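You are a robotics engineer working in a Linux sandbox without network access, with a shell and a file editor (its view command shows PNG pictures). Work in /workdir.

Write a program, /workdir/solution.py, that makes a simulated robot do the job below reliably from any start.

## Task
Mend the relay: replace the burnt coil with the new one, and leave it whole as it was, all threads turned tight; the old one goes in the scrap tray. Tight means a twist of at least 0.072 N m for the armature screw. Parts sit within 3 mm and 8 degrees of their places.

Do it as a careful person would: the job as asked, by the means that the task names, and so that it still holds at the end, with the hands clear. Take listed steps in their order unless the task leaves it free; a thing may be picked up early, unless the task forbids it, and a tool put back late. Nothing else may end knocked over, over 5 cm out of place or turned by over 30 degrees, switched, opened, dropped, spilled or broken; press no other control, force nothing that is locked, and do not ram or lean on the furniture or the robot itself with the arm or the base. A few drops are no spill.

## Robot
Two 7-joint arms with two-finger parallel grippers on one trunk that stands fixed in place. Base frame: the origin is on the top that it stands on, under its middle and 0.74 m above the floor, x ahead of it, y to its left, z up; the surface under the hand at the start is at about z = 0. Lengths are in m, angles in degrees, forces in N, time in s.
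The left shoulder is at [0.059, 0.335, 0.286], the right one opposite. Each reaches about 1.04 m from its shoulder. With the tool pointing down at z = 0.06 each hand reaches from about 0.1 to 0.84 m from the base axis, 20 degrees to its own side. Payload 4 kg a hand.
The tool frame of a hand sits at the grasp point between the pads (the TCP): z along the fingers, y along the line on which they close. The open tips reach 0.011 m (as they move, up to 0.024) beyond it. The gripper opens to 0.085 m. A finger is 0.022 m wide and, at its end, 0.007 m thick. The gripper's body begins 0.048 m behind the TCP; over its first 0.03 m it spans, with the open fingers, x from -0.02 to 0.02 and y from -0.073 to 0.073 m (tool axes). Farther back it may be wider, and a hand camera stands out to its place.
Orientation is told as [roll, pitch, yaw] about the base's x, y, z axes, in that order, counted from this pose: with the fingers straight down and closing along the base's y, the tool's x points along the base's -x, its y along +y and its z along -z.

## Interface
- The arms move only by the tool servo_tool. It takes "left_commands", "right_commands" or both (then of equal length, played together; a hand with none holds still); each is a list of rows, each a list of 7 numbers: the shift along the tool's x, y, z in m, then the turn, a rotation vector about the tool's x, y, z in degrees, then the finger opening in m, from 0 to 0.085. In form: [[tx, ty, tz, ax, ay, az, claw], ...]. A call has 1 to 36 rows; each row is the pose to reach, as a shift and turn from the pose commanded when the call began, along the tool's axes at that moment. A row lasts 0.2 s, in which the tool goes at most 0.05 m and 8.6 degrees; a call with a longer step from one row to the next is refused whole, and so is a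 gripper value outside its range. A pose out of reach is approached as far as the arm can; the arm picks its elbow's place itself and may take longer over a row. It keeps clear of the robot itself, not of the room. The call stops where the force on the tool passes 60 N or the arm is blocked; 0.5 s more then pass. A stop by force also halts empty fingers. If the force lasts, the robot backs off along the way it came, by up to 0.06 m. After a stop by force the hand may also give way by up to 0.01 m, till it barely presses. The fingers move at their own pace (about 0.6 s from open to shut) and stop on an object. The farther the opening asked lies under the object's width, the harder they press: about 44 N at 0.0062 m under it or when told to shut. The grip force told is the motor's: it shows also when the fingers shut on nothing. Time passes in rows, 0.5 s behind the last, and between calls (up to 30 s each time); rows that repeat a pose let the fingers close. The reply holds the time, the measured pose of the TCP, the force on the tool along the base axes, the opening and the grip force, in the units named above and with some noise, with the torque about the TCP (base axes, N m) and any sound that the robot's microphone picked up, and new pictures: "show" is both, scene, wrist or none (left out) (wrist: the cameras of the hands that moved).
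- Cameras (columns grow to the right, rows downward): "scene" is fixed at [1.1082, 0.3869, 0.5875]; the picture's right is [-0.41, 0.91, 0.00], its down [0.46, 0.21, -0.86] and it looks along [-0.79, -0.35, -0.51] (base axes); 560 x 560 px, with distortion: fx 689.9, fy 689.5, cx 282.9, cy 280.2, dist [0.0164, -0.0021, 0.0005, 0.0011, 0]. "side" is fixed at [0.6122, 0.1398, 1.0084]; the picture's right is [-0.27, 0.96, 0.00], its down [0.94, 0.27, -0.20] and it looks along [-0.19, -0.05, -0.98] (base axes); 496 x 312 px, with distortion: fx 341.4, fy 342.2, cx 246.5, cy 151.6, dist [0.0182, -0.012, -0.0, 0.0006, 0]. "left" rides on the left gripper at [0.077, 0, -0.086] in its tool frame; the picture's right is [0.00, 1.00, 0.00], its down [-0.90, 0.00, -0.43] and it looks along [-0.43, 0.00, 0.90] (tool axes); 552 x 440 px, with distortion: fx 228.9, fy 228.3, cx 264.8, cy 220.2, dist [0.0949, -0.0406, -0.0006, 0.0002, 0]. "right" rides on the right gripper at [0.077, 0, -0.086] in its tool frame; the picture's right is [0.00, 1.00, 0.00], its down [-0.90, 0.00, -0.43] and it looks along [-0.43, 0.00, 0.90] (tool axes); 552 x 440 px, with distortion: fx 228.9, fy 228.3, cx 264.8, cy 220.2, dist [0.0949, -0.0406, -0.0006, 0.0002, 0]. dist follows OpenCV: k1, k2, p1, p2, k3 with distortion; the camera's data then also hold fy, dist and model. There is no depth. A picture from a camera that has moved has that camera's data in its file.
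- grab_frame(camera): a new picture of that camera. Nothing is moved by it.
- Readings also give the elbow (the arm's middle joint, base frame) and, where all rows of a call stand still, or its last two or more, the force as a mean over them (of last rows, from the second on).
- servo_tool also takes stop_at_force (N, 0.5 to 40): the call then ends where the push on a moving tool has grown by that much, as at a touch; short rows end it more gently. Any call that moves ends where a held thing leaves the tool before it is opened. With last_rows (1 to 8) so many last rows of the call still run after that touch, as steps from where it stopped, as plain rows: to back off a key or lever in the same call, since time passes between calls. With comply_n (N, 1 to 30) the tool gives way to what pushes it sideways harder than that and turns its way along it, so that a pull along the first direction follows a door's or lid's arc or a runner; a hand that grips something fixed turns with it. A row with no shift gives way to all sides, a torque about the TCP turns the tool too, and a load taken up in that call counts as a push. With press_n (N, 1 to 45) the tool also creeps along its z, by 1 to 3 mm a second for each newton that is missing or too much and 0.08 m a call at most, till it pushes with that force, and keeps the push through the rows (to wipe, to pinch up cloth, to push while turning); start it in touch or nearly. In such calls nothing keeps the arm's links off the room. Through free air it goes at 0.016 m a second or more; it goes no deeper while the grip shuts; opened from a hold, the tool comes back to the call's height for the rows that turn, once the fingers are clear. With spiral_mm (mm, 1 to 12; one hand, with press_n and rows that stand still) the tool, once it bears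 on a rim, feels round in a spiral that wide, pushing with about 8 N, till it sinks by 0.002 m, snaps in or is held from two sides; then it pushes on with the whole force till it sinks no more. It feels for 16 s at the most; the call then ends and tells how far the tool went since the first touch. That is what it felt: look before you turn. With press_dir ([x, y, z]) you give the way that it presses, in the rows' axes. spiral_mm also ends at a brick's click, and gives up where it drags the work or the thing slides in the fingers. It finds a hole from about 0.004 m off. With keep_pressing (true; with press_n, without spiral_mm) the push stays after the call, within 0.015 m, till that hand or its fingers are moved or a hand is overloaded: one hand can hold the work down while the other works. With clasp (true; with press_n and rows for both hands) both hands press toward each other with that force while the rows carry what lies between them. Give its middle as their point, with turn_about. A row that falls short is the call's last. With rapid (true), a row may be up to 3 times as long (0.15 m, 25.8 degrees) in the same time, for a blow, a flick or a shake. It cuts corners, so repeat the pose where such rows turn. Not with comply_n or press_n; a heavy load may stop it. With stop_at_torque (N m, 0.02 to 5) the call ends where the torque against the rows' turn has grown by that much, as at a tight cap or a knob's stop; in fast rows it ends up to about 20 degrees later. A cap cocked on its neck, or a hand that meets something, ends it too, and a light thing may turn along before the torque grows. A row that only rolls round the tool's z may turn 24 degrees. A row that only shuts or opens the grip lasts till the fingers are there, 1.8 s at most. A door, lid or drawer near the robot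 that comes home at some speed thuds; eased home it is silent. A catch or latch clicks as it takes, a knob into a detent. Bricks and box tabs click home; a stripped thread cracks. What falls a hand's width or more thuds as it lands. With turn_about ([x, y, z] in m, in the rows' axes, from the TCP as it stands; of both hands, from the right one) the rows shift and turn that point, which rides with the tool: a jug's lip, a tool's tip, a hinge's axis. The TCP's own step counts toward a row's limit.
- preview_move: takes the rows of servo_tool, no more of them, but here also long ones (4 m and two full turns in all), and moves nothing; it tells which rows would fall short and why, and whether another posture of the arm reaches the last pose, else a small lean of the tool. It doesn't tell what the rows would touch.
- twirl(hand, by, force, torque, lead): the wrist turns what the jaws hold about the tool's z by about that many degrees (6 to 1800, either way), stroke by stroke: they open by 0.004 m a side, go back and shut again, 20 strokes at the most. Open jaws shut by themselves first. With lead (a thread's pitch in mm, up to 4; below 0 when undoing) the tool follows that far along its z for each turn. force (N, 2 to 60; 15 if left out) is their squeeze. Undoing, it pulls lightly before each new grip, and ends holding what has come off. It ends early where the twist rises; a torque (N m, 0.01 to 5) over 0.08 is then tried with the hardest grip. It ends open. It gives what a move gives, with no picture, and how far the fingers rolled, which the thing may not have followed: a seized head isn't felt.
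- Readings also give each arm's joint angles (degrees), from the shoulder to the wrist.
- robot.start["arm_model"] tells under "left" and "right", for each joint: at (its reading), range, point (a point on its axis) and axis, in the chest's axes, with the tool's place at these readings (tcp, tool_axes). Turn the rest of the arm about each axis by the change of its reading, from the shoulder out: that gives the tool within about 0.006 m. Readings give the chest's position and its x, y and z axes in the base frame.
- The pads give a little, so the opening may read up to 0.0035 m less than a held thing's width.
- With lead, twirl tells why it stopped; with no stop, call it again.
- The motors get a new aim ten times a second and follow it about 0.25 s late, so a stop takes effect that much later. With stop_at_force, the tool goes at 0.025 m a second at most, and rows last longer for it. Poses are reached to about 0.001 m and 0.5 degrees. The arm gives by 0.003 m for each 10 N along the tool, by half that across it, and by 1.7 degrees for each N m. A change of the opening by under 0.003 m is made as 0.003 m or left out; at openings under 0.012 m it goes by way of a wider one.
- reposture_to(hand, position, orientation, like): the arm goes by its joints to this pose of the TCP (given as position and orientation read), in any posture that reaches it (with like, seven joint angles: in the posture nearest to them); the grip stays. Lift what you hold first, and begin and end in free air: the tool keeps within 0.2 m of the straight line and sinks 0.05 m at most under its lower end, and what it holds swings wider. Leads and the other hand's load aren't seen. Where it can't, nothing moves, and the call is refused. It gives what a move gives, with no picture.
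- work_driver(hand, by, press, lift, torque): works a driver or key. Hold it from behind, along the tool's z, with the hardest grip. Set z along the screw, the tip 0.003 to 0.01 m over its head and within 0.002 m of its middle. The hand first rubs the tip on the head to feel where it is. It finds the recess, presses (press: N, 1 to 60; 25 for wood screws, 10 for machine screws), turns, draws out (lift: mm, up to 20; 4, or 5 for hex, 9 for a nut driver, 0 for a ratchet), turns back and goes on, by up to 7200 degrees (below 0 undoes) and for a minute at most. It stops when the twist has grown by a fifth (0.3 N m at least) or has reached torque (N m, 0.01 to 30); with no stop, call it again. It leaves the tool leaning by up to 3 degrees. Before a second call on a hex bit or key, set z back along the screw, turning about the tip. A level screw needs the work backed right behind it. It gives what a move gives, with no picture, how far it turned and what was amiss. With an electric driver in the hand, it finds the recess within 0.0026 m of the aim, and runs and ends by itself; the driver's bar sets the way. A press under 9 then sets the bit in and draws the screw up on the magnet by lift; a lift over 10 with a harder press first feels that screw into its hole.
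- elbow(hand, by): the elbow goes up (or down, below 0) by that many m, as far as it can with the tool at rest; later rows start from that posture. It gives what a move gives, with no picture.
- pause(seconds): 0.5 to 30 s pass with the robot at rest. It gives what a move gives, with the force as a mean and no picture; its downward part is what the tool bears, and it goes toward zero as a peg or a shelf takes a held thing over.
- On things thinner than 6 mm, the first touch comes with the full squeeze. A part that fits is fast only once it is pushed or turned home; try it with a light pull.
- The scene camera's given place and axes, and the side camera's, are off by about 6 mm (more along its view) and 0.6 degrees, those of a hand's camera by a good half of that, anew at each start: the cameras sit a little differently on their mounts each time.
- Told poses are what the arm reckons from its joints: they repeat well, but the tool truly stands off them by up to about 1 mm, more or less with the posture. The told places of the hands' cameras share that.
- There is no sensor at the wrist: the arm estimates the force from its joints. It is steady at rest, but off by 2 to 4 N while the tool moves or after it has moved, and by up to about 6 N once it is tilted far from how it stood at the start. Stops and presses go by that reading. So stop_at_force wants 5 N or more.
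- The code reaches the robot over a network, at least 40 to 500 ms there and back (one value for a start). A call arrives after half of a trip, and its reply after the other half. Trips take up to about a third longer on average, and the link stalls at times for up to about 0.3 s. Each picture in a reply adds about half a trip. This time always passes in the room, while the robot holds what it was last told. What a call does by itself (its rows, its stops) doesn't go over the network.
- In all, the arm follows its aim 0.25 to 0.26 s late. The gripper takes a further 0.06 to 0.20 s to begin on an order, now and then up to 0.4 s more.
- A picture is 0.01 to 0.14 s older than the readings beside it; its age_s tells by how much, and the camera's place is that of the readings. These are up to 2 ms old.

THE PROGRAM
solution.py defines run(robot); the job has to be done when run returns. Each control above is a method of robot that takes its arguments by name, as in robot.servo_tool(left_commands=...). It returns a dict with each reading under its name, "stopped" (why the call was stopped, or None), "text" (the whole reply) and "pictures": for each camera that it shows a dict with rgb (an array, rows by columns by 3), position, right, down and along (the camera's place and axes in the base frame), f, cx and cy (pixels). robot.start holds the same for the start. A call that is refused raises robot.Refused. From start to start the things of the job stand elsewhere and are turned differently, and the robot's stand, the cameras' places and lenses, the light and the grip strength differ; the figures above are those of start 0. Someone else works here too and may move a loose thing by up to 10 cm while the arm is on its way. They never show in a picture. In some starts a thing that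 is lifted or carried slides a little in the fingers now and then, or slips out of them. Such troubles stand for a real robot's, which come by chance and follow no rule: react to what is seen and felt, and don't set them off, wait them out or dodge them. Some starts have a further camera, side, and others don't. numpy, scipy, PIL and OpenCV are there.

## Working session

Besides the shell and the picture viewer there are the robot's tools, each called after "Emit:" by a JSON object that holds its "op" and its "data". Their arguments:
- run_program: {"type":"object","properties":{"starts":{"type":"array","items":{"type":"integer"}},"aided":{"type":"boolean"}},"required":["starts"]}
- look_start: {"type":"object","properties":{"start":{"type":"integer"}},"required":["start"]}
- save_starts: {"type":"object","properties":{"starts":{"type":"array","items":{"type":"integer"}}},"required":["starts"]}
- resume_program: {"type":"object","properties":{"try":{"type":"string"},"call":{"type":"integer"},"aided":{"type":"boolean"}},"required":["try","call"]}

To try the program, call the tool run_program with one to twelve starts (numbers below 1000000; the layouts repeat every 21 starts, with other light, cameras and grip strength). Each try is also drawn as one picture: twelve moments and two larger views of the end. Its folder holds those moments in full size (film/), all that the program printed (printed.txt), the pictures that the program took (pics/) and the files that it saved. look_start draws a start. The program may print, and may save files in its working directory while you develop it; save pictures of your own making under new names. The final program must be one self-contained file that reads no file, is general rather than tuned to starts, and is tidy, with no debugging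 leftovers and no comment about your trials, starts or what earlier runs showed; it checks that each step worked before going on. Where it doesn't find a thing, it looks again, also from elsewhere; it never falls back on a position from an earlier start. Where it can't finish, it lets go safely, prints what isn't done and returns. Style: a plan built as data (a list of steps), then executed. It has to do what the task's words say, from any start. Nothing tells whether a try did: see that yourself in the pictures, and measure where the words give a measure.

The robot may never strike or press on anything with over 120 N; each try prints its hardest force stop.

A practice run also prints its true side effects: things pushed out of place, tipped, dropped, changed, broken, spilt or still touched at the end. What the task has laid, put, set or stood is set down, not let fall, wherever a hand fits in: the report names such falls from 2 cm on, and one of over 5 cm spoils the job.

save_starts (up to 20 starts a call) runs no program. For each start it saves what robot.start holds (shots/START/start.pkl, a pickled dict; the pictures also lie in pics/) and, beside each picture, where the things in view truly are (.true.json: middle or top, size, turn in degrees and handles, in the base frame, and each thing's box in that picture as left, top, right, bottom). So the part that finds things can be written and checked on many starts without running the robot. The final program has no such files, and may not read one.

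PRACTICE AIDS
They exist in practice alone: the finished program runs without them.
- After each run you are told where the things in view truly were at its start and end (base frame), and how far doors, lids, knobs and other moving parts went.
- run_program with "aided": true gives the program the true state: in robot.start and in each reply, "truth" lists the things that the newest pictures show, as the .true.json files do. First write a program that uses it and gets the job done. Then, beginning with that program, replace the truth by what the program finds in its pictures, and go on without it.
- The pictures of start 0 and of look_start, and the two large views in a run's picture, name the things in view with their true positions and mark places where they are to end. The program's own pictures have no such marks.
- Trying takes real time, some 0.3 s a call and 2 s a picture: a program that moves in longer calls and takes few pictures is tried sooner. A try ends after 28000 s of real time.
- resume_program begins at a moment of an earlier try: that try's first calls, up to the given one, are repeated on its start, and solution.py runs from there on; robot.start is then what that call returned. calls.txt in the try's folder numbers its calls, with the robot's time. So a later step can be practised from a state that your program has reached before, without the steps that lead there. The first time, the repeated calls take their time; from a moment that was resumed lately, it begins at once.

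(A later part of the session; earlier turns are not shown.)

Emit:
{"op": "run_program", "data": {"starts": [1,3,5,7,9,13], "aided": true}}

```text
start 1: the program ran to its end; ended at 149 s after 31 calls; force stops 0; side effects: none; picture: runs/039_start1/film.png
truly, at the start (base frame, m): coil middle [0.71, 0.095, 0.029], turned 120.0 degrees; relay armature middle [0.502, 0.07, 0.084], turned 180.0 degrees; armature screw middle [0.475, 0.07, 0.077], turned 180.0 degrees; relay cover middle [0.5, 0.07, 0.06], turned 180.0 degrees; burnt coil middle [0.506, 0.07, 0.053], turned 180.0 degrees; scrap tray top [0.178, 0.007, 0.004], turned 171.0 degrees; leaflet middle [0.401, -0.2, 0.133], turned 170.0 degrees; scrap tray middle [0.178, 0.007, 0.015], turned 171.0 degrees; cross screwdriver middle [0.188, 0.196, 0.015], turned -14.0 degrees
truly, at the end (base frame, m): coil middle [0.71, 0.095, 0.029], turned 120.0 degrees; relay armature middle [0.502, 0.07, 0.084], turned 180.0 degrees; armature screw middle [0.475, 0.07, 0.077], turned 180.0 degrees; relay cover middle [0.526, 0.148, 0.033], turned -173.0 degrees; burnt coil middle [0.506, 0.07, 0.053], turned 180.0 degrees; scrap tray top [0.178, 0.007, 0.004], turned 171.0 degrees; leaflet middle [0.401, -0.2, 0.133], turned 170.0 degrees; kitting board middle [0.816, 0.044, 0.008], turned -155.0 degrees
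Not done: take the cover off; measure the open relay; undo the armature screw; put the screwdriver back; drop; take the armature off; put the armature on; take the hands clear
calls 31 time 149.1

start 3: the program ran to its end; ended at 771 s after 300 calls; force stops 0; side effects: none; picture: runs/039_start3/film.png
truly, at the start (base frame, m): coil middle [0.825, 0.22, 0.029], turned -122.0 degrees; relay armature middle [0.552, 0.07, 0.084], turned 180.0 degrees; armature screw middle [0.525, 0.07, 0.077], turned 180.0 degrees; relay cover middle [0.55, 0.07, 0.06], turned 180.0 degrees; burnt coil middle [0.556, 0.07, 0.053], turned 180.0 degrees; scrap tray top [0.28, -0.044, 0.004], turned 174.0 degrees; leaflet middle [0.654, -0.182, 0.133], turned -161.0 degrees; scrap tray middle [0.28, -0.044, 0.015], turned 174.0 degrees; cross screwdriver middle [0.243, 0.083, 0.015], turned -11.0 degrees
truly, at the end (base frame, m): coil middle [0.825, 0.22, 0.029], turned -122.0 degrees; relay armature middle [0.643, 0.149, 0.007], turned -61.0 degrees; armature screw middle [0.647, 0.129, 0.004], turned 110.0 degrees; relay cover middle [0.621, 0.27, 0.036], turned 179.0 degrees; burnt coil middle [0.556, 0.07, 0.053], turned 180.0 degrees; scrap tray top [0.28, -0.044, 0.004], turned 174.0 degrees; kitting board middle [0.789, 0.126, 0.008], turned -156.0 degrees; leaflet middle [0.654, -0.182, 0.133], turned -161.0 degrees
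Not done: take the armature off; put the armature on; take the hands clear
calls 298 time 770.6

start 5: the simulator could not run this start; take another

start 7: the simulator could not run this start; take another

start 9: the simulator could not run this start; take another

start 13: the simulator could not run this start; take another
```

```bash
cd /workdir && cat dev/m_bench.py
```

```text
# ---------------------------------------------------------------- finding, taking and putting

LEVEL = (0.004, 0.004, 0, 0, 0, 5)
FREE = (0.004, 0.004, 0.004, 5, 5, 5)
LEANS = [turn(14 * math.cos(a), 14 * math.sin(a)) for a in np.arange(8) * np.pi / 4]
AHEAD = vec(0.48, 0.1, 0)
STATIONS = [down((0.6, 0.17, 0.28), 10, -15), down((0.32, 0.17, 0.32)), down((0.36, 0.17, 0.33), 180)]
RIGHT_REST = down((0.42, -0.29, 0.42), 180)
DRIVER_GRIP = down((-0.019, 0, 0.026), 180)
SCREW_GRIP = down((0.0165, 0, SHUT_TIPS + 0.001), 180)
HANDLE_WIDTH = 0.0295

# The TCP's height over an upright part's foot, the opening to come with and the width to expect.
GRIPS = {'cover': (0.05, WIDE, 0.055), 'armature': (0.0255, 0.045, 0.022),
         'burnt coil': (0.04, 0.055, 0.034), 'new coil': (0.026, 0.06, 0.036)}


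class Bench:
    """What is known of the things on the table, and how the hands handle them."""

    def __init__(self, robot):
        self.link = Link(robot)
        self.left, self.right = Hand(self.link, 'left'), Hand(self.link, 'right')
        self.parts = make_parts()
        (self.relay, self.cover, self.armature, self.screw,
         self.burnt, self.coil, self.driver, self.tray) = self.parts.values()
        self.overviews, self.failed_grips = [], []

    @property
    def top(self):
        return 0 if self.relay.pose is None else self.relay.pose[2, 3]

    def seat(self, part):
        return self.relay.pose @ SEATS[part.name]

    def seated(self, part):
        """Whether the part's pose is that of its place in the relay."""
        if part.name not in SEATS:
            return False
        miss = inv(self.seat(part)) @ part.pose
        return norm(miss[:3, 3]) < 0.004 and miss[2, 2] > 0.99 and abs(wrap(heading(miss), part.period)) < 8

    def besides(self, part):
        return [p for p in self.parts.values() if p is not part and p.state != 'lost']

    def in_front(self, part, pose):
        """The shapes that may hide the part, leaving out the one that it is in."""
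        def contains(other):
            point = apply(inv(other.pose) @ pose, part.middle)
            return (point > other.low).all() and (point < other.high).all()

        return [([*p.solids, *p.unseen], p.pose) for p in self.besides(part) if not contains(p)]

    def in_work_area(self, point):
        """Whether a point is over the table and not at the leaflet, which shows pictures of the parts."""
        aside = point[1] - self.relay.pose[1, 3]
        return aside < 0.3 and (aside > -0.19 or point[0] < 0.38)

    def relief(self, part, margin):
        return Relief(self.besides(part), self.top, margin)

    # ------------------------------------------------------------ seeing

    def may_lean(self, part):
        return part.state in ('loose', 'lost') and part in (self.armature, self.burnt, self.coil, self.driver)

    def fit(self, part, view, pose):
        """The likeness and pose of the part's edges in a view; it leans no other way unless it clearly does."""
        others = self.in_front(part, pose)
        level = refine(part, view, pose, LEVEL, others)
        if not self.may_lean(part):
            return level
        tilted = refine(part, view, level[1], FREE, others)
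        return tilted if tilted[0] > level[0] + 0.03 else level

    def match(self, part, view, pose):
        """The likeness and pose of the part in a view, close to this pose. A loose one may be raised or propped up."""
        others, centre = self.in_front(part, pose), apply(pose, part.middle)
        kinds, starts = [[pose]], [pose]
        if self.may_lean(part) and part.twin is not None:
            plumb, ray = about(part, pose, turn(*lean_of(pose))), centre - view.pose[:3, 3]

            def raised(level, height):
                foot = apply(level, part.points)[:, 2].min() - self.top
                return frame(ray * (height - foot) / ray[2]) @ level

            kinds += [[raised(plumb, 0)], [raised(plumb, 0.008)]]
            kinds += [[about(part, raised(plumb, 0.004), lean) for lean in LEANS[i::2]] for i in (0, 1)]
            kinds += [[raised(plumb @ part.twin, height)] for height in (0, 0.008)]
        step = turn_step(part, view, centre)
        for kind in kinds:
            turned = [about(part, start, turn(z=step * i)) for start in kind for i in range(-2, 3)]
            starts.append(ranked(part, view, turned, 0.012, others)[0][1])
        fits = [self.fit(part, view, start) for start in starts]
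        return max(fits, key=lambda fit: fit[0] - 0.005 * min(norm(lean_of(fit[1])), 14))

    def search(self, part, view, near, radius, wrong=()):
        """The likeness and pose of what looks most like the part in a view, away from places known to be wrong."""
        relief, core, found = self.relief(part, 0.004), (part.points + part.middle) / 2, []

        def has_room(pose):
            in_relay = part.colour and part.name in SEATS and norm((pose - self.seat(part))[:3, 3]) < 0.022
            return in_relay or relief.sunk(apply(pose, core)) < 0.01

        for rest in part.rests:
            poses, tried, fits = guesses(part, rest, view, self.top, near, radius), [*wrong] * 3, []
            if part is not self.relay and part is not self.tray:
                poses = [pose for pose in poses if self.in_work_area(apply(pose, part.middle))]
            if rest is STILL and part.colour and part.name in SEATS:
                poses.append(self.seat(part))
            for _, pose in ranked(part, view, poses, 0.03 if part.clear else 0.015):
                centre = apply(pose, part.middle)
                if has_room(pose) and sum(norm(centre - other) < 0.03 for other in tried) < 3:
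                    tried.append(centre)
                    fits.append(self.fit(part, view, pose))
                if len(fits) == 6:
                    break
            score, pose = best_of(fits)
            if score > 0.5 * part.sure:
                score, pose = self.match(part, view, pose)
            found.append((score * (1 if rest is part.rests[0] or part.clear or part.tiny else 0.85), pose))
        return best_of(found)

    def accept(self, part, score, pose):
        if score > part.sure:
            part.pose = pose
            part.state = 'fitted' if self.seated(part) else 'loose'
        return score > part.sure

    def vantages(self, point, distance, rolls):
        """Poses from which the left camera sees a point, the hand keeping to the open part of the table."""
        target = vec(max(point[0], 0.3), max(point[1], AHEAD[1]), point[2])
        poses = [self.left.aimed(target, distance, self.left.leaning(target, roll=roll)) for roll in rolls]
        return [pose for pose in poses if self.left.reaches(pose)]

    def find(self, part):
        """Look for a lost part, first around where it was, then all over the table; two views have to agree."""
        if part.state != 'lost':
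            return
        left, plan, wrong, doubtful = self.left, [], [], []
        self.make_room(left)
        near = AHEAD if part.pose is None else vec(*part.centre[:2], self.top)
        if part is self.cover and norm(near - self.relay.pose[:3, 3]) < 0.05:
            high = self.feel_cover(self.seat(part), 0.09)
            if high > -0.005:
                part.pose, part.state = shift(z=high) @ self.seat(part), 'fitted'
                return
        left.opening = WIDE
        if part.pose is not None:
            plan = [(pose, near, 0.25) for pose in self.vantages(near, 0.25 if part.tiny else 0.33, (0, -70, 70))]
        aside = [shift(0.04, 0.07) @ station @ turn(z=-40) for station in STATIONS]
        plan += [(pose, near if part.clear else AHEAD, 0.6) for pose in STATIONS[::-1] + aside]
        for station, around, radius in plan:
            left.go(station)
            score, pose = self.search(part, left.look(), around, radius, wrong)
            if score > 0.8 * part.sure:
                for vantage in self.vantages(apply(pose, part.middle), 0.24, (35, -35)):
                    left.go(vantage)
                    doubtful.append(self.match(part, left.look(), pose))
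                    if self.accept(part, *doubtful[-1]):
                        return
                wrong.append(apply(pose, part.middle))
        score, pose = best_of(doubtful)
        if not self.accept(part, 1.2 * score, pose):
            raise Stuck(f'the {part.name} is nowhere to be seen')

    def feel_cover(self, pose, leeway):
        """How much higher than the top of a cover at this pose the shut fingers meet something."""
        left = self.left
        middle = flat(*apply(pose, self.cover.middle), heading(pose))
        touches = [middle @ down((-0.02, 0, self.cover.middle[2] + SHUT_TIPS), yaw) for yaw in (180, 0)]
        touch = touches[self.best(left, touches, 0, self.cover)]
        left.opening = 0
        left.go(shift(z=leeway + 0.02) @ touch)
        left.move(shift(z=leeway) @ touch, rest=3)
        high = left.touch_down(touch[2, 3])
        left.slide(leeway - high, 0.01)
        left.opening = WIDE
        return high

    def follow(self, part, view):
        """Bring the part's pose up to date from a view; gives how far it is from where it was thought to be."""
        before = part.centre
        score, pose = self.match(part, view, part.pose)
        if score < part.sure:
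            state, part.state = part.state, 'loose'
            wider, elsewhere = self.search(part, view, before, 0.16)
            if wider > max(part.sure, score + 0.1):
                pose = elsewhere
            elif score > 0.7 * part.sure:
                part.state = state
            else:
                part.lose()
                raise Retry(f'the {part.name} is not where it was')
        part.pose = pose
        return norm(part.centre - before)

    def measure(self, hand):
        """Look at the relay from all round, to learn its pose as this arm reckons it and how the camera sits."""
        self.make_room(hand)
        hand.opening = WIDE
        target, views = apply(self.relay.pose, (0, 0, 0.04)), []
        for roll, lean, distance in ((150, 10, 0.27), (60, 5, 0.2), (-30, 15, 0.2), (-120, 5, 0.2), (-120, 20, 0.28)):
            goal = hand.aimed(target, distance, hand.leaning(target, lean, roll))
            if not views:
                hand.go(goal)
            views.append(hand.look(goal))
        mount = hand.mount
        score, pose = calibrate(hand, self.relay, views)
        if score < self.relay.sure:
            hand.mount = mount
            raise Retry(f'the {hand.side} camera does not show the relay clearly')
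        if hand is self.left:
            self.relay.pose = pose
            for part in self.parts.values():
                if part.state == 'fitted':
                    part.pose = self.seat(part)
        else:
            hand.offset = hand.offset + (pose - self.relay.pose)[:3, 3]
        return views

    # ------------------------------------------------------------ handling

    def make_room(self, hand):
        """Take the other hand out of this one's way."""
        if hand is self.left:
            other, goal = self.right, RIGHT_REST
        else:
            other, goal = self.left, down((0.48, self.relay.pose[1, 3] + 0.33, 0.3), 180)
        if norm((other.pose - goal)[:3, 3]) > 0.02:
            other.rise(0.2)
            if other is self.right:
                if other.pose[0, 3] > 0.3:
                    other.rise(0.34)
                else:
                    other.travel(down((0.34, -0.12, 0.38), 180))
            other.travel(goal)

    def best(self, hand, goals, width, part):
        """Which of these tool poses, given in order of preference, the arm takes with the least trouble."""
        relief, points = self.relief(part, 0.006), hand_points(width)

        def trouble(i):
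            tries = sum(norm((goals[i] - grip)[:3, 3]) < 0.012 and norm(rotvec(inv(grip) @ goals[i])) < 15
                        for grip in self.failed_grips)
            sunk = max(math.ceil(relief.sunk(apply(goals[i], points)) / 0.004), 0)
            return not hand.reaches(goals[i]), sunk + 3 * tries, hand.cramped(goals[i])

        return min(range(len(goals)), key=trouble)

    def grips(self, hand, part):
        """Ways to take the part as it lies: tool poses, the opening to come with and the width to expect."""
        pose = part.pose
        if part is self.driver:
            grip = pose @ inv(part.rests[0]) @ DRIVER_GRIP
            return [grip @ shift(-back) @ turn(z=roll) @ turn(y=lean) for lean in (0, 25, -25)
                    for back in (0, 0.03, 0.055) for roll in (0, 180)], 0.05, HANDLE_WIDTH
        if part is self.screw:
            return [pose @ inv(part.rests[0]) @ SCREW_GRIP], 0.018, 0.007
        if pose[2, 2] < 0.8:
            return self.righting_grips(part)
        if part.state == 'loose' and part in (self.coil, self.burnt):
            point = apply(pose, (0, 0, 0.033))
            return [frame(point, rot(0, 0, swing) @ hand.leaning(point)) @ shift(z=-0.006)
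                    for swing in (0, 25, -25, 55, -55, 90, -90, 180)], 0.06, 0.034
        height, opening, width = GRIPS[part.name]
        yaws = (0, 180) if part is self.armature else (180, 0)
        return [pose @ down((0, 0, height), yaw) for yaw in yaws], opening, width

    def righting_grips(self, part):
        """Grips on a fallen part, the hand leaning toward the side that is to be up after a quarter turn."""
        x, y, z = part.pose[:3, :3].T
        if part is self.cover:
            size = part.high - part.low
            ups, width = ([z, -z], size[1]) if abs(x[2]) > 0.7 else ([x, -x], size[1 if z[2] < -0.7 else 2])
            corners = [np.round(part.pose[:3, :3].T @ (up + (0, 0, 1))) for up in ups]
            points = [apply(part.pose, part.middle + corner * (size / 2 - 0.014)) for corner in corners]
        else:
            ups, width = [z] if z[2] > -0.6 else [y, -y], 0.07 if part is self.armature else 0.034
            points = [part.centre if part is self.armature else apply(part.pose, (0, 0, 0.032))] * 2
        goals = [down(point, math.degrees(math.atan2(-up[1], -up[0])), -30) for point, up in zip(points, ups)]
        floor = max(self.top, apply(part.pose, part.points)[:, 2].min()) + 0.002
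        lowest = apply(goals[0], hand_points(width))[:, 2].min()
        return [goal @ shift(z=min(lowest - floor, 0) / 0.87) for goal in goals], min(width + 0.028, WIDE), width

    def pick(self, hand, part):
        """Close the hand on the part, following it with the camera on the way in."""
        self.find(part)
        self.make_room(hand)
        if part.period <= 180 and part.pose[0, 0] < 0 and part.pose[2, 2] > 0.8:
            part.pose = part.pose @ turn(z=180)
        goals, opening, width = self.grips(hand, part)
        state, fixed = part.state, part.state == 'fitted' and part is not self.armature
        proper = state == 'fitted' or state == 'parked' and part is self.driver
        choice = 0 if proper else self.best(hand, goals, opening, part)

        def goal():
            return self.grips(hand, part)[0][choice]

        def look(*goals, **options):
            before = goal()
            moved = self.follow(part, hand.look(*goals, **options))
            if moved > 0.02 or part.state != state or norm(rotvec(inv(before) @ goal())) > 50:
                raise Retry(f'the {part.name} has been moved')

        hand.opening = WIDE
        hand.go(goal() @ shift(z=-0.14))
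        if not fixed:
            look()
        if not fixed and part is self.cover and abs(part.pose[2, 2]) > 0.8:
            hollow = self.feel_cover(part.pose, 0.015) < -0.005
            look(goal() @ shift(z=-0.14))
            if hollow == (part.pose[2, 2] > 0):
                part.pose = about(part, part.pose, turn(x=180), part.pose[:3, :3])
                raise Retry('the cover stands the other way up')
        hand.opening = opening
        self.failed_grips.append(goal())
        if not fixed:
            look(goal() @ shift(z=-0.05), **({} if proper else {'stop_at_force': 15}))
        hand.move(goal() @ shift(z=-0.05), rest=1)
        if not hand.advance(goal() @ shift(z=-0.001)):
            if not fixed:
                part.lose()
            raise Retry(f'the fingers met something on their way to the {part.name}')
        hand.settle(goal())
        if not fixed and not part.clear:
            look()
            if norm((goal() - hand.pose)[:3, 3]) > 0.006:
                raise Retry(f'the {part.name} has shifted')
        if part is self.armature:
            hand.close_in(goal(), width)
        if not hand.close(width):
            part.lose()
            raise Retry(f'the grip on the {part.name} is not right')
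        self.failed_grips = []
        round_side = part is self.driver or state == 'loose' and part in (self.coil, self.burnt)
        hand.take(part, pinched(part, inv(hand.pose) @ part.pose, round_side))

    def review_hold(self, hand):
        if hand.part not in (self.cover, self.screw):
            hand.held = in_fingers(hand.part, hand.look(), hand.held)

    def carry(self, hand, *goals):
        """Take what the hand holds to above the last goal, as low as the other things allow."""
        relief = self.relief(hand.part, 0.016)
        points = np.vstack([apply(hand.held, hand.part.points), hand_points(hand.width)])
        poses = [hand.pose] + hand.path(goals, 0.02, 7)
        heights = []
        for pose in poses:
            body = apply(pose, points)
            heights.append(pose[2, 3] + max(relief.sunk(body) + 0.016, self.top + 0.026 - body[:, 2].min()))
        heights[0], heights[-1] = max(heights[0], poses[0][2, 3]), max(heights[-1], poses[-1][2, 3] + 0.02)
        hill = np.minimum(np.maximum.accumulate(heights), np.maximum.accumulate(heights[::-1])[::-1])
        hand.move(*(at_height(pose, hill[max(i - 1, 0):i + 2].max()) for i, pose in enumerate(poses)), rest=1)

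    def hover(self, hand, place):
        """Carry the held part over a place; gives the hand's pose that puts it there."""
        self.carry(hand, place @ inv(hand.held))
        held = hand.held
        self.review_hold(hand)
        if hand.held is not held:
            self.carry(hand, place @ inv(hand.held))
        return place @ inv(hand.held)

    def bring(self, hand, place):
        """Carry the held part over a place and lower it till it touches; gives how much too high it stands."""
        return hand.lower(self.hover(hand, place))

    def release(self, hand, state, pose):
        """Let go, back off and give a view of the part."""
        part = hand.part
        hand.let_go()
        part.state, part.pose = state, pose
        hand.back_off(0.05)
        hand.opening = WIDE
        return hand.look(hand.pose @ shift(z=-0.04))

    def spot(self, hand, origin, tried):
        """A pose for the held part, laid as at origin, on bare table beside the relay and away from those tried."""
        part, (x, y) = hand.part, self.relay.pose[:2, 3]
        wish = {self.coil: (0.48, y + 0.19), self.cover: (0.62, y + 0.2), self.armature: (x + 0.02, y + 0.1),
                self.driver: (0.36, y + 0.13)}.get(part, (x - 0.06, y + 0.11))
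        wish = vec(*wish, self.top)
        reliefs = [(self.relief(part, margin), weight) for margin, weight in ((0.007, 3), (0.02, 0.3), (0.035, 0.1))]
        reach = norm((part.high - part.low)[:2] if part is self.cover else part.high - part.low) / 2 + 0.005
        disc = np.array([p for p in grid(reach, 0.006) if norm(p) < reach])
        gripper = np.vstack([hand_points(min(hand.width + 0.026, WIDE)), hand_points(WIDE) - (0, 0, 0.09)])

        def cost(spot):
            points = spot + disc
            seen = [view.clutter(points) for view in self.overviews if view.sees(points).all()]
            crowded = sum(weight for relief, weight in reliefs if relief.sunk(points) > 0.003)
            return (norm(spot - wish) + 3 * min(seen, default=0.05) + crowded
                    + sum(norm(spot - apply(place, part.middle)) < 0.06 for place in tried))

        options = []
        for spot in wish + grid(0.24, 0.02):
            if 0.085 < spot[1] - y < 0.225 and 0.35 < spot[0] < 0.72:
                crowded = cost(spot)
                for yaw in (0, 90, 180, 270):
                    place = flat(*spot, yaw + 45 * (part is self.coil)) @ origin
                    goal = place @ inv(hand.held)
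                    blocked = reliefs[0][0].sunk(apply(goal, gripper)) > 0.002 or hand.cramped(goal)
                    options.append((crowded + 2 * blocked + norm(rotvec(goal @ inv(hand.pose))) / 1000, place))
        for _, place in sorted(options, key=lambda option: option[0]):
            if all(hand.reaches(place @ inv(hand.held) @ shift(z=-back)) for back in (0, 0.1)):
                return place
        raise Stuck(f'there is no place to put the {part.name}')

    def set_down(self, hand):
        """Put the held part on a bare spot, as nearly upright as the grip allows."""
        part, tried, high = hand.part, [], 0
        self.review_hold(hand)

        def trouble(rest):
            lean, _, plumb = (rest @ inv(hand.held))[2, :3]
            return plumb > -0.35 or lean < -0.7, rest is not part.rests[0], plumb < -0.7

        rest = min((part.rests[0], turn(y=90), turn(y=-90), turn(x=90), turn(x=-90), turn(x=180)), key=trouble)
        tool = rest @ inv(hand.held)
        lowest = min(apply(rest, part.points)[:, 2].min(), apply(tool, hand_points(hand.width))[:, 2].min() + 0.001)
        origin = frame(-vec(*apply(rest, part.middle)[:2], lowest)) @ rest
        for _ in range(3):
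            tried.append(self.spot(hand, origin, tried))
            before, high = high, self.bring(hand, tried[-1])
            if high < 0.004 or abs(high - before) < 0.002:
                break
        place = shift(z=self.top - apply(tried[-1], part.points)[:, 2].min()) @ tried[-1]
        self.follow(part, self.release(hand, 'parked' if rest is STILL or part is self.cover else 'loose', place))
```

```bash
cd /workdir && ls runs | tail -8 && W=200 ./lg 039/1 | tail -50; cat runs/039_start1/printed.txt | tail
```

```text
038_start7
038_start9
039_start1
039_start13
039_start3
039_start5
039_start7
039_start9
[13 t63] match driver lost 002_survey 0.66 d [-0.01 -0. 0.] err [-1.4 -0.92 -3.91] yaw -0.6 tilt 1/0
[13 t63] match driver lost 003_survey 0.53 d [0.56 0.25 0.] err [-0.66 0.2 -3.97] yaw -0.5 tilt 0/0
[13 t63] match new coil lost 001_survey 0.72 d [-0.06 0.01 0.] err [2.46 -1.75 -8.51] yaw -2.2 tilt 0/0
[13 t63] match new coil lost 001_survey 0.38 d [-4.88 0.03 8.] err [-6.72 -4.77 -3.62] yaw -15.8 tilt 90/0
[13 t63] match new coil lost 001_survey 0.73 d [-6.81 2.41 0.02] err [2.62 -1.93 -8.51] yaw -2.4 tilt 0/0
[13 t63] match new coil lost 002_survey 0.48 d [3.31 -2.52 8.] err [5.29 -3.93 -0.51] yaw -15.0 tilt 180/0
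[13 t63] match new coil lost 002_survey 0.40 d [-4.21 0.81 8.] err [-16.31 -6.22 -3.62] yaw 44.5 tilt 90/0
[13 t63] match new coil lost 002_survey 0.49 d [0.42 0.07 0.] err [18.33 -5.39 -8.53] yaw -16.1 tilt 180/0
[13 t63] match new coil lost 003_survey 0.23 d [-1.67 -0.48 8.] err [-498.23 -414.4 -0.51] yaw -29.5 tilt 180/0
[13 t63] match new coil lost 003_survey 0.26 d [10.18 25.78 8.02] err [-492.1 -399.36 -0.51] yaw -15.4 tilt 0/0
[13 t63] match new coil lost 004_measure 0.75 d [0.04 -0. 0.] err [10.98 -0.53 -8.51] yaw -14.8 tilt 0/0
[13 t63] match new coil lost 004_measure 0.52 d [0.07 -0.11 0.] err [-3.29 -8.9 -11.62] yaw -30.5 tilt 90/0
[13 t63] match new coil lost 004_measure 0.78 d [-29.14 -0.09 7.78] err [-2.52 -0.3 -0.75] yaw -0.4 tilt 1/0
[13 t63] match new coil lost 008_measure 0.78 d [-0.06 0.12 0.] err [8.85 -4.17 -8.51] yaw 8.6 tilt 0/0
[13 t63] match new coil lost 008_measure 0.40 d [-8.78 4.45 8.] err [1.98 -7.5 -3.62] yaw 43.3 tilt 90/0
[13 t63] match new coil lost 008_measure 0.74 d [-23.27 12.44 8.02] err [-1.57 1.1 -0.51] yaw -2.5 tilt 0/0
[13 t63] == set_aside
[20 t107] close left True 0.0552 [-2.7, 1.6, 1.5] [-0.1, 0.0, 179.7] q [31. 42. 0. 91. -0. 47. -30.]
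[21 t109] INHAND relay cover left [1.2 -0.18 14.9] belief [0.34 0. 15.27] yaw 180.0 tilt 0 z 0.072
[21 t109] TEXT ['heard: pop']
[21 t109] spot cover [620. 269.89 -0.42] 0
[22 t114] SLIDE relay cover left [-33.74 21.64 50.8] belief [0.34 0. 15.27] yaw -173.0 tilt 97 z 0.033
[22 t114] STOPPED stopped in row 17 (left hand): the held thing left the tool; the commanded pose is now the measured one
[22 t114] TROUBLE Slipped the cover slipped from the left hand ['set_aside:1522', 'set_down:1443', 'bring:1385', 'hover:1376', 'carry:1372', 'move:250', 'play:242', 'send:211', 'check_hold:206']
[22 t114] == recover
[23 t116] AT relay cover [0.526, 0.148, 0.033] yaw -173.0 tilt 97
[24 t118] == set_aside
[26 t122] match cover lost 009_find 0.46 d [0.26 0.05 0.] err [7.2 8.22 1.83] yaw 0.4 tilt 0/97
[26 t122] match cover lost 009_find 0.38 d [-0.03 -0.01 0.] err [-12.98 -6.27 10.28] yaw 89.9 tilt 90/97
[26 t122] match cover lost 009_find 0.51 d [0.32 -0.83 0.] err [-4.09 1.79 -5.92] yaw -9.5 tilt 90/97
[26 t122] search cover 009_find 0.51 [521.91 149.79 27.08] err [-4.09 1.79 -5.92] yaw -9.5 tilt 90/97
[29 t145] match cover lost 010_find 0.56 d [4. -4.4 0.] err [-0.1 -2.61 -5.92] yaw -0.4 tilt 90/97
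[30 t147] TROUBLE Retry a pose is out of the left hand's reach ['set_aside:1521', 'lift:1501', 'pick:1325', 'go:285', 'travel:260']
[30 t147] == recover
[31 t149] == set_aside
[31 t149] TROUBLE Retry a pose is out of the left hand's reach ['set_aside:1521', 'lift:1501', 'pick:1325', 'go:285', 'travel:260']
[31 t149] == recover
[31 t149] == set_aside
[31 t149] TROUBLE Retry a pose is out of the left hand's reach ['set_aside:1521', 'lift:1501', 'pick:1325', 'go:285', 'travel:260']
[31 t149] == recover
[31 t149] == set_aside
[31 t149] TROUBLE Retry a pose is out of the left hand's reach ['set_aside:1521', 'lift:1501', 'pick:1325', 'go:285', 'travel:260']
[31 t149] == recover
[31 t149] == set_aside
[31 t149] TROUBLE Retry a pose is out of the left hand's reach ['set_aside:1521', 'lift:1501', 'pick:1325', 'go:285', 'travel:260']
[31 t149] == recover
[31 t149] == set_aside
[31 t149] TROUBLE Retry a pose is out of the left hand's reach ['set_aside:1521', 'lift:1501', 'pick:1325', 'go:285', 'travel:260']
[31 t149] == recover
[31 t149] END {'coil': ([0.71, 0.095, 0.029], 120.0, 0), 'relay armature': ([0.502, 0.07, 0.084], 180.0, 0), 'armature screw': ([0.475, 0.07, 0.077], 180.0, 0), 'relay cover': ([0.526, 0.148, 0.033], 
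Not done: take the cover off; measure the open relay; undo the armature screw; put the screwdriver back; drop; take the armature off; put the armature on; take the hands clear
calls 31 time 149.1
```

```bash
cd /workdir && W=200 ./lg 039/3 | grep -nE "TROUBLE|DROP|STEP|Stuck" | tail -30; cat runs/039_start3/printed.txt | tail; cat dev/d_log.py
```

```text
127:[288 t720] DROP 0
134:[297 t768] TROUBLE Retry a pose is out of the left hand's reach ['set_aside:1521', 'lift:1501', 'pick:1325', 'go:285', 'travel:260']
137:[298 t771] TROUBLE Retry a pose is out of the left hand's reach ['set_aside:1521', 'lift:1501', 'pick:1325', 'go:285', 'travel:260']
140:[298 t771] TROUBLE Retry a pose is out of the left hand's reach ['set_aside:1521', 'lift:1501', 'pick:1325', 'go:285', 'travel:260']
143:[298 t771] TROUBLE Retry a pose is out of the left hand's reach ['set_aside:1521', 'lift:1501', 'pick:1325', 'go:285', 'travel:260']
146:[298 t771] TROUBLE Retry a pose is out of the left hand's reach ['set_aside:1521', 'lift:1501', 'pick:1325', 'go:285', 'travel:260']
149:[298 t771] TROUBLE Retry a pose is out of the left hand's reach ['set_aside:1521', 'lift:1501', 'pick:1325', 'go:285', 'travel:260']
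152:[298 t771] TROUBLE Retry a pose is out of the left hand's reach ['set_aside:1521', 'lift:1501', 'pick:1325', 'go:285', 'travel:260']
Not done: take the armature off; put the armature on; take the hands clear
calls 298 time 770.6


# ---- development only: logging against the truth
import pickle, traceback
np.set_printoptions(precision=2,suppress=True,linewidth=220)
class D: calls=0; t=0; truth={}; fresh=set(); n=0; tag=''; f=open('log.txt','w'); job=None; rest={}; last=''; leaning=False
TN={'screw':'armature screw','cover':'relay cover','armature':'relay armature','burnt coil':'burnt coil','new coil':'coil','driver':'cross screwdriver','tray':'scrap tray'}
def log(*a): print(f'[{D.calls} t{D.t:.0f}]',*a,file=D.f,flush=True)
def note(rep):
    t=rep.get('truth') or []
    if isinstance(t,dict): t=t['things']
    for x in t:
        if 'centre' not in x: continue
        n=x['name']; D.truth[n]=x; c=vec(*x['centre'])
        h=next((h for h in((D.job.left,D.job.right) if D.job else()) if h.part and TN[h.part.name]==n),None)
        if h:
            o=apply(inv(h.pose),c); old=D.rest.get((n,h.side)); D.rest.pop(n,None)
            if old is None or np.abs(o-old).max()>.0026:
                log('INHAND' if old is None else 'SLIDE',n,h.side,o*1e3,'belief',apply(h.held,h.part.middle)*1e3,'yaw',x['yaw'],'tilt',x['tilt'],'z',c[2]); D.rest[n,h.side]=o
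        else:
            D.rest.pop((n,'left'),None); D.rest.pop((n,'right'),None); old=D.rest.get(n)
            if n=='armature screw':
                if abs(x['tilt']-D.leaning)>12: log('SCREW',x['centre'],'tilt',x['tilt']); D.leaning=x['tilt']
            elif old is None or np.abs(c-old).max()>.004:
                log('AT' if old is None else 'MOVED',n,x['centre'],'yaw',x['yaw'],'tilt',x['tilt'])
                D.rest[n]=c
def err(part,pose):
    t=D.truth.get(TN.get(part.name))
    if t is None or pose is None: return ''
    lying=pose@inv(part.rests[0])
    return f"err {(apply(pose,part.middle)-t['centre'])*1e3} yaw {wrap(heading(lying)-t['yaw'],min(part.period,180)):.1f} tilt {math.degrees(math.acos(np.clip(lying[2,2],-1,1))):.0f}/{t['tilt']}"
def patch(cls,name):
    def deco(f):
        old=getattr(cls,name); setattr(cls,name,lambda s,*a,**k:f(old,s,*a,**k))
    return deco
D.states=open('states.pkl','wb')
def snapshot(j):
    return dict(parts={k:(p.state,p.pose) for k,p in j.parts.items()},job={k:v for k,v in vars(j).items() if isinstance(v,(int,float,np.ndarray,type(None),np.floating))},
        hands={h.side:dict({k:v for k,v in vars(h).items() if k not in('link','arm','view')},part=h.part and h.part.name) for h in(j.left,j.right)},index=D.index)
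D.index=0
@patch(Link,'call')
def _(old,s,name,**k):
    if D.job: pickle.dump((D.calls,snapshot(D.job)),D.states); D.states.flush()
    try: rep=old(s,name,**k)
    except s.robot.Refused as e:
        log('REFUSED',name,str(e)[:200]); raise
    D.calls+=1; D.t=rep['time_s']; note(rep)
    odd=[l for l in rep['text'].split('\n') if l.strip() and not l.startswith(('left_','right_','chest','time_s','stopped in','picture','truth')) and not any(w in l for w in('joints allow','hardest press','stops so far'))]
    if odd and name!='reposture_to' or any('heard' in l for l in odd): log('TEXT',[l[:160] for l in odd])
    if 'stop_at_torque' in k and rep['stopped']: log('STOPPED torque',rep['stopped'][:20],rep['left_wrist_torque'],rep['left_joint angles'][6])
    elif rep['stopped'] and not('stop_at_force' in k and 'as much as was asked' in rep['stopped']): log('STOPPED',rep['stopped'][:170])
    return rep
@patch(View,'__init__')
def _(old,s,pic,hand):
    old(s,pic,hand); D.n+=1; pic=dict(pic); pic['rgb']=cv2.imencode('.png',pic['rgb'])[1]
    name=[f.name for f in traceback.extract_stack() if f.name not in('_','<lambda>','look','__init__','<genexpr>')][-1]; s.name=D.last=f'{D.n:03d}_{name}'
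    state={p.name:(p.state,p.pose) for p in D.job.parts.values()}
    pickle.dump(dict(pic=pic,side=hand.side,last={k:v for k,v in hand.link.readings.items() if k not in('pictures','text','truth')},truth=dict(D.truth),mount=hand.mount,offset=hand.offset,state=state,held=hand.held,part=hand.part and hand.part.name),open(f'S_{s.name}.pkl','wb'))
@patch(Job,'__init__')
def _(old,s,robot): old(s,robot); D.job=s; note(robot.start); pickle.dump({k:robot.start[k] for k in('arm_model','chest position')},open('model.pkl','wb'))
@patch(Bench,'match')
def _(old,s,part,view,pose):
    r=old(s,part,view,pose); log(' match',part.name,part.state,view.name,f'{r[0]:.2f} d',(apply(r[1],part.middle)-apply(pose,part.middle))*1e3,err(part,r[1])); return r
@patch(Bench,'search')
def _(old,s,part,view,*a):
    r=old(s,part,view,*a); log(' search',part.name,view.name,f'{r[0]:.2f}',None if r[1] is None else apply(r[1],part.middle)*1e3,err(part,r[1])); return r
@patch(Bench,'measure')
def _(old,s,h):
    r=old(s,h); log(' measure',h.side,s.relay.pose[:3,3]*1e3,f'{heading(s.relay.pose):.2f}','offset',h.offset*1e3); return r
@patch(Bench,'spot')
def _(old,s,h,o,t):
    r=old(s,h,o,t); log(' spot',h.part.name,r[:3,3]*1e3,round(heading(r))); return r
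@patch(Bench,'review_hold')
def _(old,s,h):
    b=h.held; old(s,h)
    if h.part is s.driver: log(' hold',D.last,f'{h.view.likeness(h.part,h.pose@h.held)[0]:.2f}',err(h.part,h.pose@h.held))
    if h.held is not b: log(' REVIEW',h.part.name,D.last,(apply(h.held,h.part.middle)-apply(b,h.part.middle))*1e3,rotvec(h.held@inv(b)),err(h.part,h.pose@h.held))
@patch(Hand,'touch_down')
def _(old,s,g):
    r=old(s,g); log(' lower',s.part and s.part.name,f'{r*1e3:.1f}',s.pose[:2,3]*1e3,'q',np.round(s.read('joint angles')),s.part and err(s.part,s.pose@s.held)); return r
def _head(view,near,model,old=head_from_above):
    r=old(view,near,model); t=D.truth.get('armature screw'); hole=apply(D.job.seat(D.job.armature),STANDING_HEAD)
    log(' head',view.name,f'{r[0]:.2f} off',(r[1]-near)[:2]*1e3,'to hole',(r[1]-hole)*1e3,*(('true',(t['centre']-hole)[:2]*1e3,t['foot_top_z'],t['tilt']) if t else())); return r
head_from_above=_head
def _hole(view,near,old=hole_from_above):
    r=old(view,near); log(' hole',view.name,f'{r[0]:.2f}',(r[1]-near)[:2]*1e3); return r
hole_from_above=_hole
def _side(view,near,old=head_from_side):
    r=old(view,near); t=D.truth.get('armature screw')
    log(' side',view.name,f'{r[0]:.2f} h {(r[1][2]-D.job.top)*1e3:.1f} u {(r[1]-near)@upright_axes(view,near)[0]*1e3:.1f}',*(('true',t['foot_top_z'][1],t['tilt']) if t else())); return r
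head_from_side=_side
@patch(Job,'seen_too_high')
def _(old,s,p):
    r=old(s,p); log(' seen high',D.last,r*1e3,s.too_high(p)*1e3,err(s.left.part,p)); return r
@patch(Hand,'press')
def _(old,s,f,**k):
    r=old(s,f,**k); log(' press',f,k,s.pose[:3,3]*1e3,s.read('wrist_force')); return r
@patch(Hand,'close')
def _(old,s,w):
    r=old(s,w); log(' close',s.side,r,s.width,s.read('wrist_force'),s.read('orientation'),'q',np.round(s.read('joint angles'))); return r
@patch(Job,'stroke')
def _(old,s,sense,force):
    S='armature screw'; a=D.truth.get(S,{}).get('yaw',0); r=old(s,sense,force); t=D.truth.get(S)
    log(' stroke',sense,force,f'head {s.head*1e3:.1f}',r,*(('d',(-sense*(t['yaw']-a))%360,'top',t['foot_top_z'][1]) if t else())); return r
def _tip(sightings,tip,old=locate_tip):
    r=old(sightings,tip); t=D.truth.get(TN['driver'])
    log(' tip' if len(sightings)>1 else ' peek',sightings[-1][0].name[:3],f'{r[0]:.2f}',(r[1]-TIP)*1e3,'true',t and round((apply(inv(sightings[-1][1]),t['centre'])[2]+.1023-.168)*1e3,1)); return r
locate_tip=_tip
def _tabs(view,side,old=tab_contrast):
    r=old(view,side); t=D.truth.get('coil'); log(' tabs',view.name,f'{r:.3f}','true side',t and abs(round(wrap(heading(side)-t['yaw'],180)))); return r
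tab_contrast=_tabs
def _cal(*a,old=calibrate):
    r=old(*a); log(' calibrate',f'{r[0]:.2f}'); return r
calibrate=_cal
def _step(text,f):
    def g(job,*a):
        log('==',text)
        try: return f(job,*a)
        except Exception as e:
            log('TROUBLE',type(e).__name__,e,[f'{x.name}:{x.lineno}' for x in traceback.extract_tb(e.__traceback__) if x.name not in('_','<lambda>','g')]); raise
    return g
_w={}
for _s in PLAN:
    if _s[1] not in _w: _w[_s[1]]=_step(_s[1].__name__,_s[1])
PLAN=[(s[0],_w[s[1]],*s[2:]) for s in PLAN]
Job.undo_screw=_w[Job.undo_screw]; Job.recover=_step('recover',Job.recover)
def run(robot,old=run):
    old(robot); log('END',{n:(t['centre'],t['yaw'],t['tilt']) for n,t in D.truth.items()}); print('calls',D.calls,'time',D.t)
def print(*a,old=print,**k):
    if k or str(a[0]).startswith(('Not','The','calls')): old(*a,**k)
```

```bash
cd /workdir && cat dev/m_hand.py && sed -n 60,142p dev/m_geom.py
```

```text
# ---------------------------------------------------------------- motion

WIDE = 0.085
SHUT_TIPS = 0.024
SAFE_HEIGHT = 0.18


class Link:
    """The robot's controls and its newest readings."""

    def __init__(self, robot):
        self.robot, self.readings = robot, robot.start

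    def call(self, control, **arguments):
        reply = getattr(self.robot, control)(**arguments)
        self.readings = reply
        return reply


class Hand:
    """One arm with its gripper and camera. Poses are given as the left arm reckons them."""

    def __init__(self, link, side):
        self.link, self.side = link, side
        self.arm = Arm(link.robot.start, side)
        self.offset = np.zeros(3)
        picture = link.robot.start['pictures'][side]
        axes = Rotation.from_matrix(np.array([picture[k] for k in ('right', 'down', 'along')]).T).as_matrix()
        self.mount = inv(self.pose) @ frame(picture['position'], axes)
        self.opening = self.room = WIDE
        self.part = self.held = self.held_width = self.view = None

    def read(self, name):
        return self.link.readings[f'{self.side}_{name}']

    @property
    def pose(self):
        return frame(self.read('position') - self.offset, facing(*self.read('orientation')))

    @property
    def width(self):
        return self.read('gripper_width')

    def reaches(self, goal):
        """Whether the arm can take this pose, with its wrist clear of the other arm's foot."""
        wrist = apply(goal, np.outer((0.1, 0.2, 0.31), (0, 0, -1)))
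        gaps = np.linalg.norm(wrist[:, :2] - self.arm.shoulder[:2] * (1, -1), axis=1)
        return gaps.min() > 0.16 and self.arm.posture(goal) is not None

    def cramped(self, goal):
        """Whether the wrist is close to the shoulder at this pose, or the tool points back at it."""
        away = apply(goal, (0, 0, -0.31)) - self.arm.shoulder
        return norm(away) < 0.31 or goal[:2, 2] @ away[:2] < -0.45 * norm(away[:2])

    def check_hold(self):
        if self.part:
            self.part.pose = self.pose @ self.held
            narrower = self.width < max(self.held_width - 0.006, self.held_width / 2)
            if narrower or 'left the tool' in (self.link.readings['stopped'] or ''):
                part, self.part = self.part, None
                part.lose()
                raise Slipped(f'the {part.name} slipped from the {self.side} hand')

    def send(self, steps, **options):
        rows = [[float(v) for v in (*D[:3, 3], *rotvec(D), self.opening)] for D in steps]
        reply = self.link.call('servo_tool', **{f'{self.side}_commands': rows}, **options)
        self.check_hold()
        return reply

    def path(self, goals, step=None, degrees=8):
        """Eased straight legs through the goals, rolling the way that the wrist has room for."""
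        step = step or (0.025 if self.part else 0.045)
        at, wrist, poses = self.pose, self.read('joint angles')[6], []
        for goal in goals:
            R = at[:3, :3].T @ goal[:3, :3]
            roll = twist_about_z(R)
            swing = rotvec(R @ rot(0, 0, -roll))
            if abs(wrist + self.arm.sense * roll) > 200:
                roll -= math.copysign(360, roll)
            wrist += self.arm.sense * roll
            way = goal[:3, 3] - at[:3, 3]
            count = math.ceil(1.3 * max(norm(way) / step, math.hypot(norm(swing), roll) / degrees, 0.5))
            for u in np.linspace(0, 1, count + 1)[1:]:
                u -= 0.3 * math.sin(2 * math.pi * u) / (2 * math.pi)
                poses.append(frame(at[:3, 3] + u * way, at[:3, :3] @ rot(*(u * swing)) @ rot(0, 0, u * roll)))
            at = goal
        return poses

    def play(self, poses, show=None, **options):
        base = self.pose
        while poses:
            n = 1
            while n < min(36, len(poses)) and norm(rotvec(inv(base) @ poses[n])) < 170:
                n += 1
            rows, poses = poses[:n], poses[n:]
            if show and not poses:
                options['show'] = show
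            reply = self.send([inv(base) @ T for T in rows], **options)
            base = rows[-1]
            if reply['stopped']:
                raise Retry(f'the {self.side} hand was stopped: {reply["stopped"]}')

    def move(self, *goals, step=None, rest=0, **options):
        """Through the goals, and once more to the last one if the hand ends off it."""
        for way in (goals, goals[-1:]):
            self.play(self.path(way, step) + [goals[-1]] * rest, **options)
            miss = inv(goals[-1]) @ self.pose
            if norm(miss[:3, 3]) < 0.006 and norm(rotvec(miss)) < 3:
                return
        raise Retry(f'the {self.side} hand fell short of its goal')

    def travel(self, goal):
        """Through free air to a pose, ending with the elbow up."""
        joints = self.arm.posture(goal)
        if joints is None:
            raise Retry(f'a pose is out of the {self.side} hand\'s reach')
        twin = wrap(joints * (1, 1, 1, 1, 1, -1, 1) + (0, 0, 0, 0, 180, 0, 180))
        if abs(joints[5]) < 40 and abs(twin[4::2]).max() < 165:
            joints = min(joints, twin, key=lambda q: norm(q - self.read('joint angles')))
        angles = Rotation.from_matrix(goal[:3, :3] @ DOWN).as_euler('xyz', degrees=True)
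        try:
            reply = self.link.call('reposture_to', hand=self.side, position=(goal[:3, 3] + self.offset).tolist(),
                                   orientation=angles.tolist(), like=joints.tolist())
        except self.link.robot.Refused:
            self.move(goal)
            return
        self.check_hold()
        if reply['stopped']:
            raise Retry(f'the {self.side} arm was stopped: {reply["stopped"]}')

    def rise(self, height):
        if self.pose[2, 3] < height - 0.002:
            self.play(self.path([at_height(self.pose, height)]))

    def back_off(self, distance):
        self.play(self.path([self.pose @ shift(z=-distance)], 0.02))

    def go(self, goal):
        """Up, across above everything, and down to a pose."""
        self.rise(SAFE_HEIGHT)
        self.travel(at_height(goal, max(goal[2, 3], SAFE_HEIGHT)))
        if goal[2, 3] < SAFE_HEIGHT:
            self.move(goal)

    def settle(self, goal, point=(0, 0, 0), tolerance=0.0004):
        """Bring a point that rides with the tool to where it is at the goal."""
        for _ in range(3):
            error = apply(goal, point) - apply(self.pose, point)
            if not tolerance < norm(error) < 0.01:
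                break
            self.send([frame(self.pose[:3, :3].T @ error * 0.8)] * 3)

    def hop(self, way):
        """A very small shift, made in an arc so that the joints do not stick."""
        axes = self.pose[:3, :3]
        self.send([frame(axes.T @ (way + (0, 0, up / 1000))) for up in (3, 6, 6, 5, 4, 3, 2, 1, 0)])

    def slide(self, rise, step, **options):
        """Straight up or down."""
        way = self.pose[2, :3] * rise
        count = int(np.clip(math.ceil(abs(rise) / step), 1, 36))
        return self.send([frame(way * (i + 1) / count) for i in range(count)], **options)

    def advance(self, goal):
        """Straight to a pose that is turned as the tool is, unless something is in the way."""
        way = (inv(self.pose) @ goal)[:3, 3]
        count = int(np.clip(math.ceil(norm(way) / 0.004), 1, 36))
        return not self.send([frame(way * (i + 1) / count) for i in range(count)], stop_at_force=8)['stopped']

    def lower(self, goal):
        """Set the held part down where it should touch at the goal; gives how far above that the hand ends."""
        over = shift(z=0.013) @ goal
        if self.pose[2, 3] < goal[2, 3] + 0.02 or self.advance(over):
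            self.settle(over, apply(self.held, self.part.middle))
        return self.touch_down(goal[2, 3])

    def touch_down(self, height):
        for _ in range(4):
            before = self.pose[2, 3]
            stopped = self.slide(max(height - 0.012 - before, -0.03), 0.001, stop_at_force=5)['stopped']
            if self.pose[2, 3] < height + 0.002 or stopped and self.pose[2, 3] > before - 0.001:
                break
        return self.pose[2, 3] - height

    def press(self, force, **options):
        return self.send([STILL] * 5, press_n=force, **options)

    def close(self, width):
        """Shut the fingers on something of this width, or open them again; tells whether it was there."""
        self.room, self.opening = self.opening, 0
        self.send([STILL] * 2)
        gripped = abs(self.width - width) < 0.0045
        if not gripped:
            self.let_go()
        return gripped

    def close_in(self, goal, width):
        """Centre the open fingers on something that must not be jolted, and bring them up to it in small steps."""
        for _ in range(3):
            error = (goal - self.pose)[:3, 3]
            if abs(error @ goal[:3, 1]) < 0.0003:
                break
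            self.hop(0.8 * error)
        rows = [[0, 0, 0, 0, 0, 0, width + spare] for spare in (0.0085, 0.0053, 0.0021, -0.0011) for _ in range(2)]
        self.link.call('servo_tool', **{f'{self.side}_commands': rows})

    def take(self, part, held):
        self.part, self.held, self.held_width = part, held, self.width
        part.state = 'held'

    def let_go(self):
        self.opening, self.part = self.room, None
        self.send([STILL] * 2)

    def look(self, *goals, **options):
        if goals:
            self.move(*goals, rest=2, show='wrist', **options)
        else:
            self.send([STILL] * 2, show='wrist')
        self.view = View(self.link.readings['pictures'][self.side], self)
        return self.view

    def aimed(self, target, distance, axes):
        """The tool pose with these axes whose camera has the target in the middle of its picture."""
        return frame(target - axes @ apply(self.mount, (0, 0, distance)), axes)

    def leaning(self, target, lean=None, roll=0):
        """Tool axes that point down and away from the shoulder; with no roll the camera is on the far side."""
        away = target[:2] - self.arm.shoulder[:2]
        if lean is None:
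            lean = np.clip((norm(away) - 0.64) * 190, 0, 45)
        return facing(0, -lean, math.degrees(math.atan2(away[1], away[0]))) @ rot(0, 0, 180 + roll)

def inv(T):
    return frame(-T[:3, :3].T @ T[:3, 3], T[:3, :3].T)


def apply(T, points):
    return np.asarray(points, float) @ T[:3, :3].T + T[:3, 3]


def facing(roll=0, pitch=0, yaw=0):
    """Tool axes for an orientation as the robot tells it."""
    return Rotation.from_euler('xyz', [roll, pitch, yaw], degrees=True).as_matrix() @ DOWN


def down(p, yaw=0, pitch=0):
    return frame(p, facing(0, pitch, yaw))


def flat(x, y, z=0, yaw=0):
    return frame((x, y, z), rot(0, 0, yaw))


def at_height(T, z):
    return frame((T[0, 3], T[1, 3], z), T[:3, :3])


def heading(T):
    return math.degrees(math.atan2(T[1, 0], T[0, 0]))


def twist_about_z(R):
    return math.degrees(math.atan2(R[1, 0] - R[0, 1], R[0, 0] + R[1, 1]))


def wrap(angle, period=360):
    return (angle + period / 2) % period - period / 2


class Arm:
    """Kinematics of one arm, to choose elbow-up postures."""

    def __init__(self, start, side):
        model, chest = start['arm_model'][side], vec(*start['chest position'])
        self.sense = 1 if side == 'left' else -1
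        self.rest = vec(*model['at'])
        self.limit = np.array(model['range'], float)
        self.points = np.array(model['point']) + chest
        self.axes = np.array([vec(*a) / norm(a) for a in model['axis']])
        axes = Rotation.from_matrix(np.array(model['tool_axes']).T).as_matrix()
        self.tool = frame(vec(*model['tcp']) + chest, axes)
        self.shoulder = self.points[1]

    def forward(self, joints):
        T, points, axes = np.eye(4), [], []
        for p, a, change in zip(self.points, self.axes, joints - self.rest):
            points.append(apply(T, p))
            axes.append(T[:3, :3] @ a)
            R = rot(*(a * change))
            T = T @ frame(p - R @ p, R)
        return T @ self.tool, np.array(points), np.array(axes)

    def posture(self, goal):
        """Joint angles for a tool pose, the elbow as high as the limits allow, or None."""
        wrist = goal[:3, 3] - 0.31 * goal[:3, 2] - self.shoulder
        q = vec(-self.sense * math.degrees(math.atan2(wrist[1], wrist[0])), 30, 0, 90, 0, 60, 0)
        q[6] = self.sense * twist_about_z(self.forward(q)[0][:3, :3].T @ goal[:3, :3])
        free = [0, 1, 3, 4, 5, 6]
        for swivel in (0, 15, -15, 30, -30):
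            q[2] = swivel
            for _ in range(40):
                T, points, axes = self.forward(q)
                error = np.r_[goal[:3, 3] - T[:3, 3], 0.3 * np.radians(rotvec(goal[:3, :3] @ T[:3, :3].T))]
                if norm(error) < 1e-4:
                    break
                J = np.vstack([np.cross(axes, T[:3, 3] - points).T, 0.3 * axes.T])[:, free]
                step = np.degrees(J.T @ np.linalg.solve(J @ J.T + 1e-4 * np.eye(6), error))
                q[free] += step * min(1, 17 / np.abs(step).max())
            else:
                return None
            q = wrap(q)
            if (q > self.limit[:, 0] + 4).all() and (q < self.limit[:, 1] - 4).all():
                return q
        return None
```

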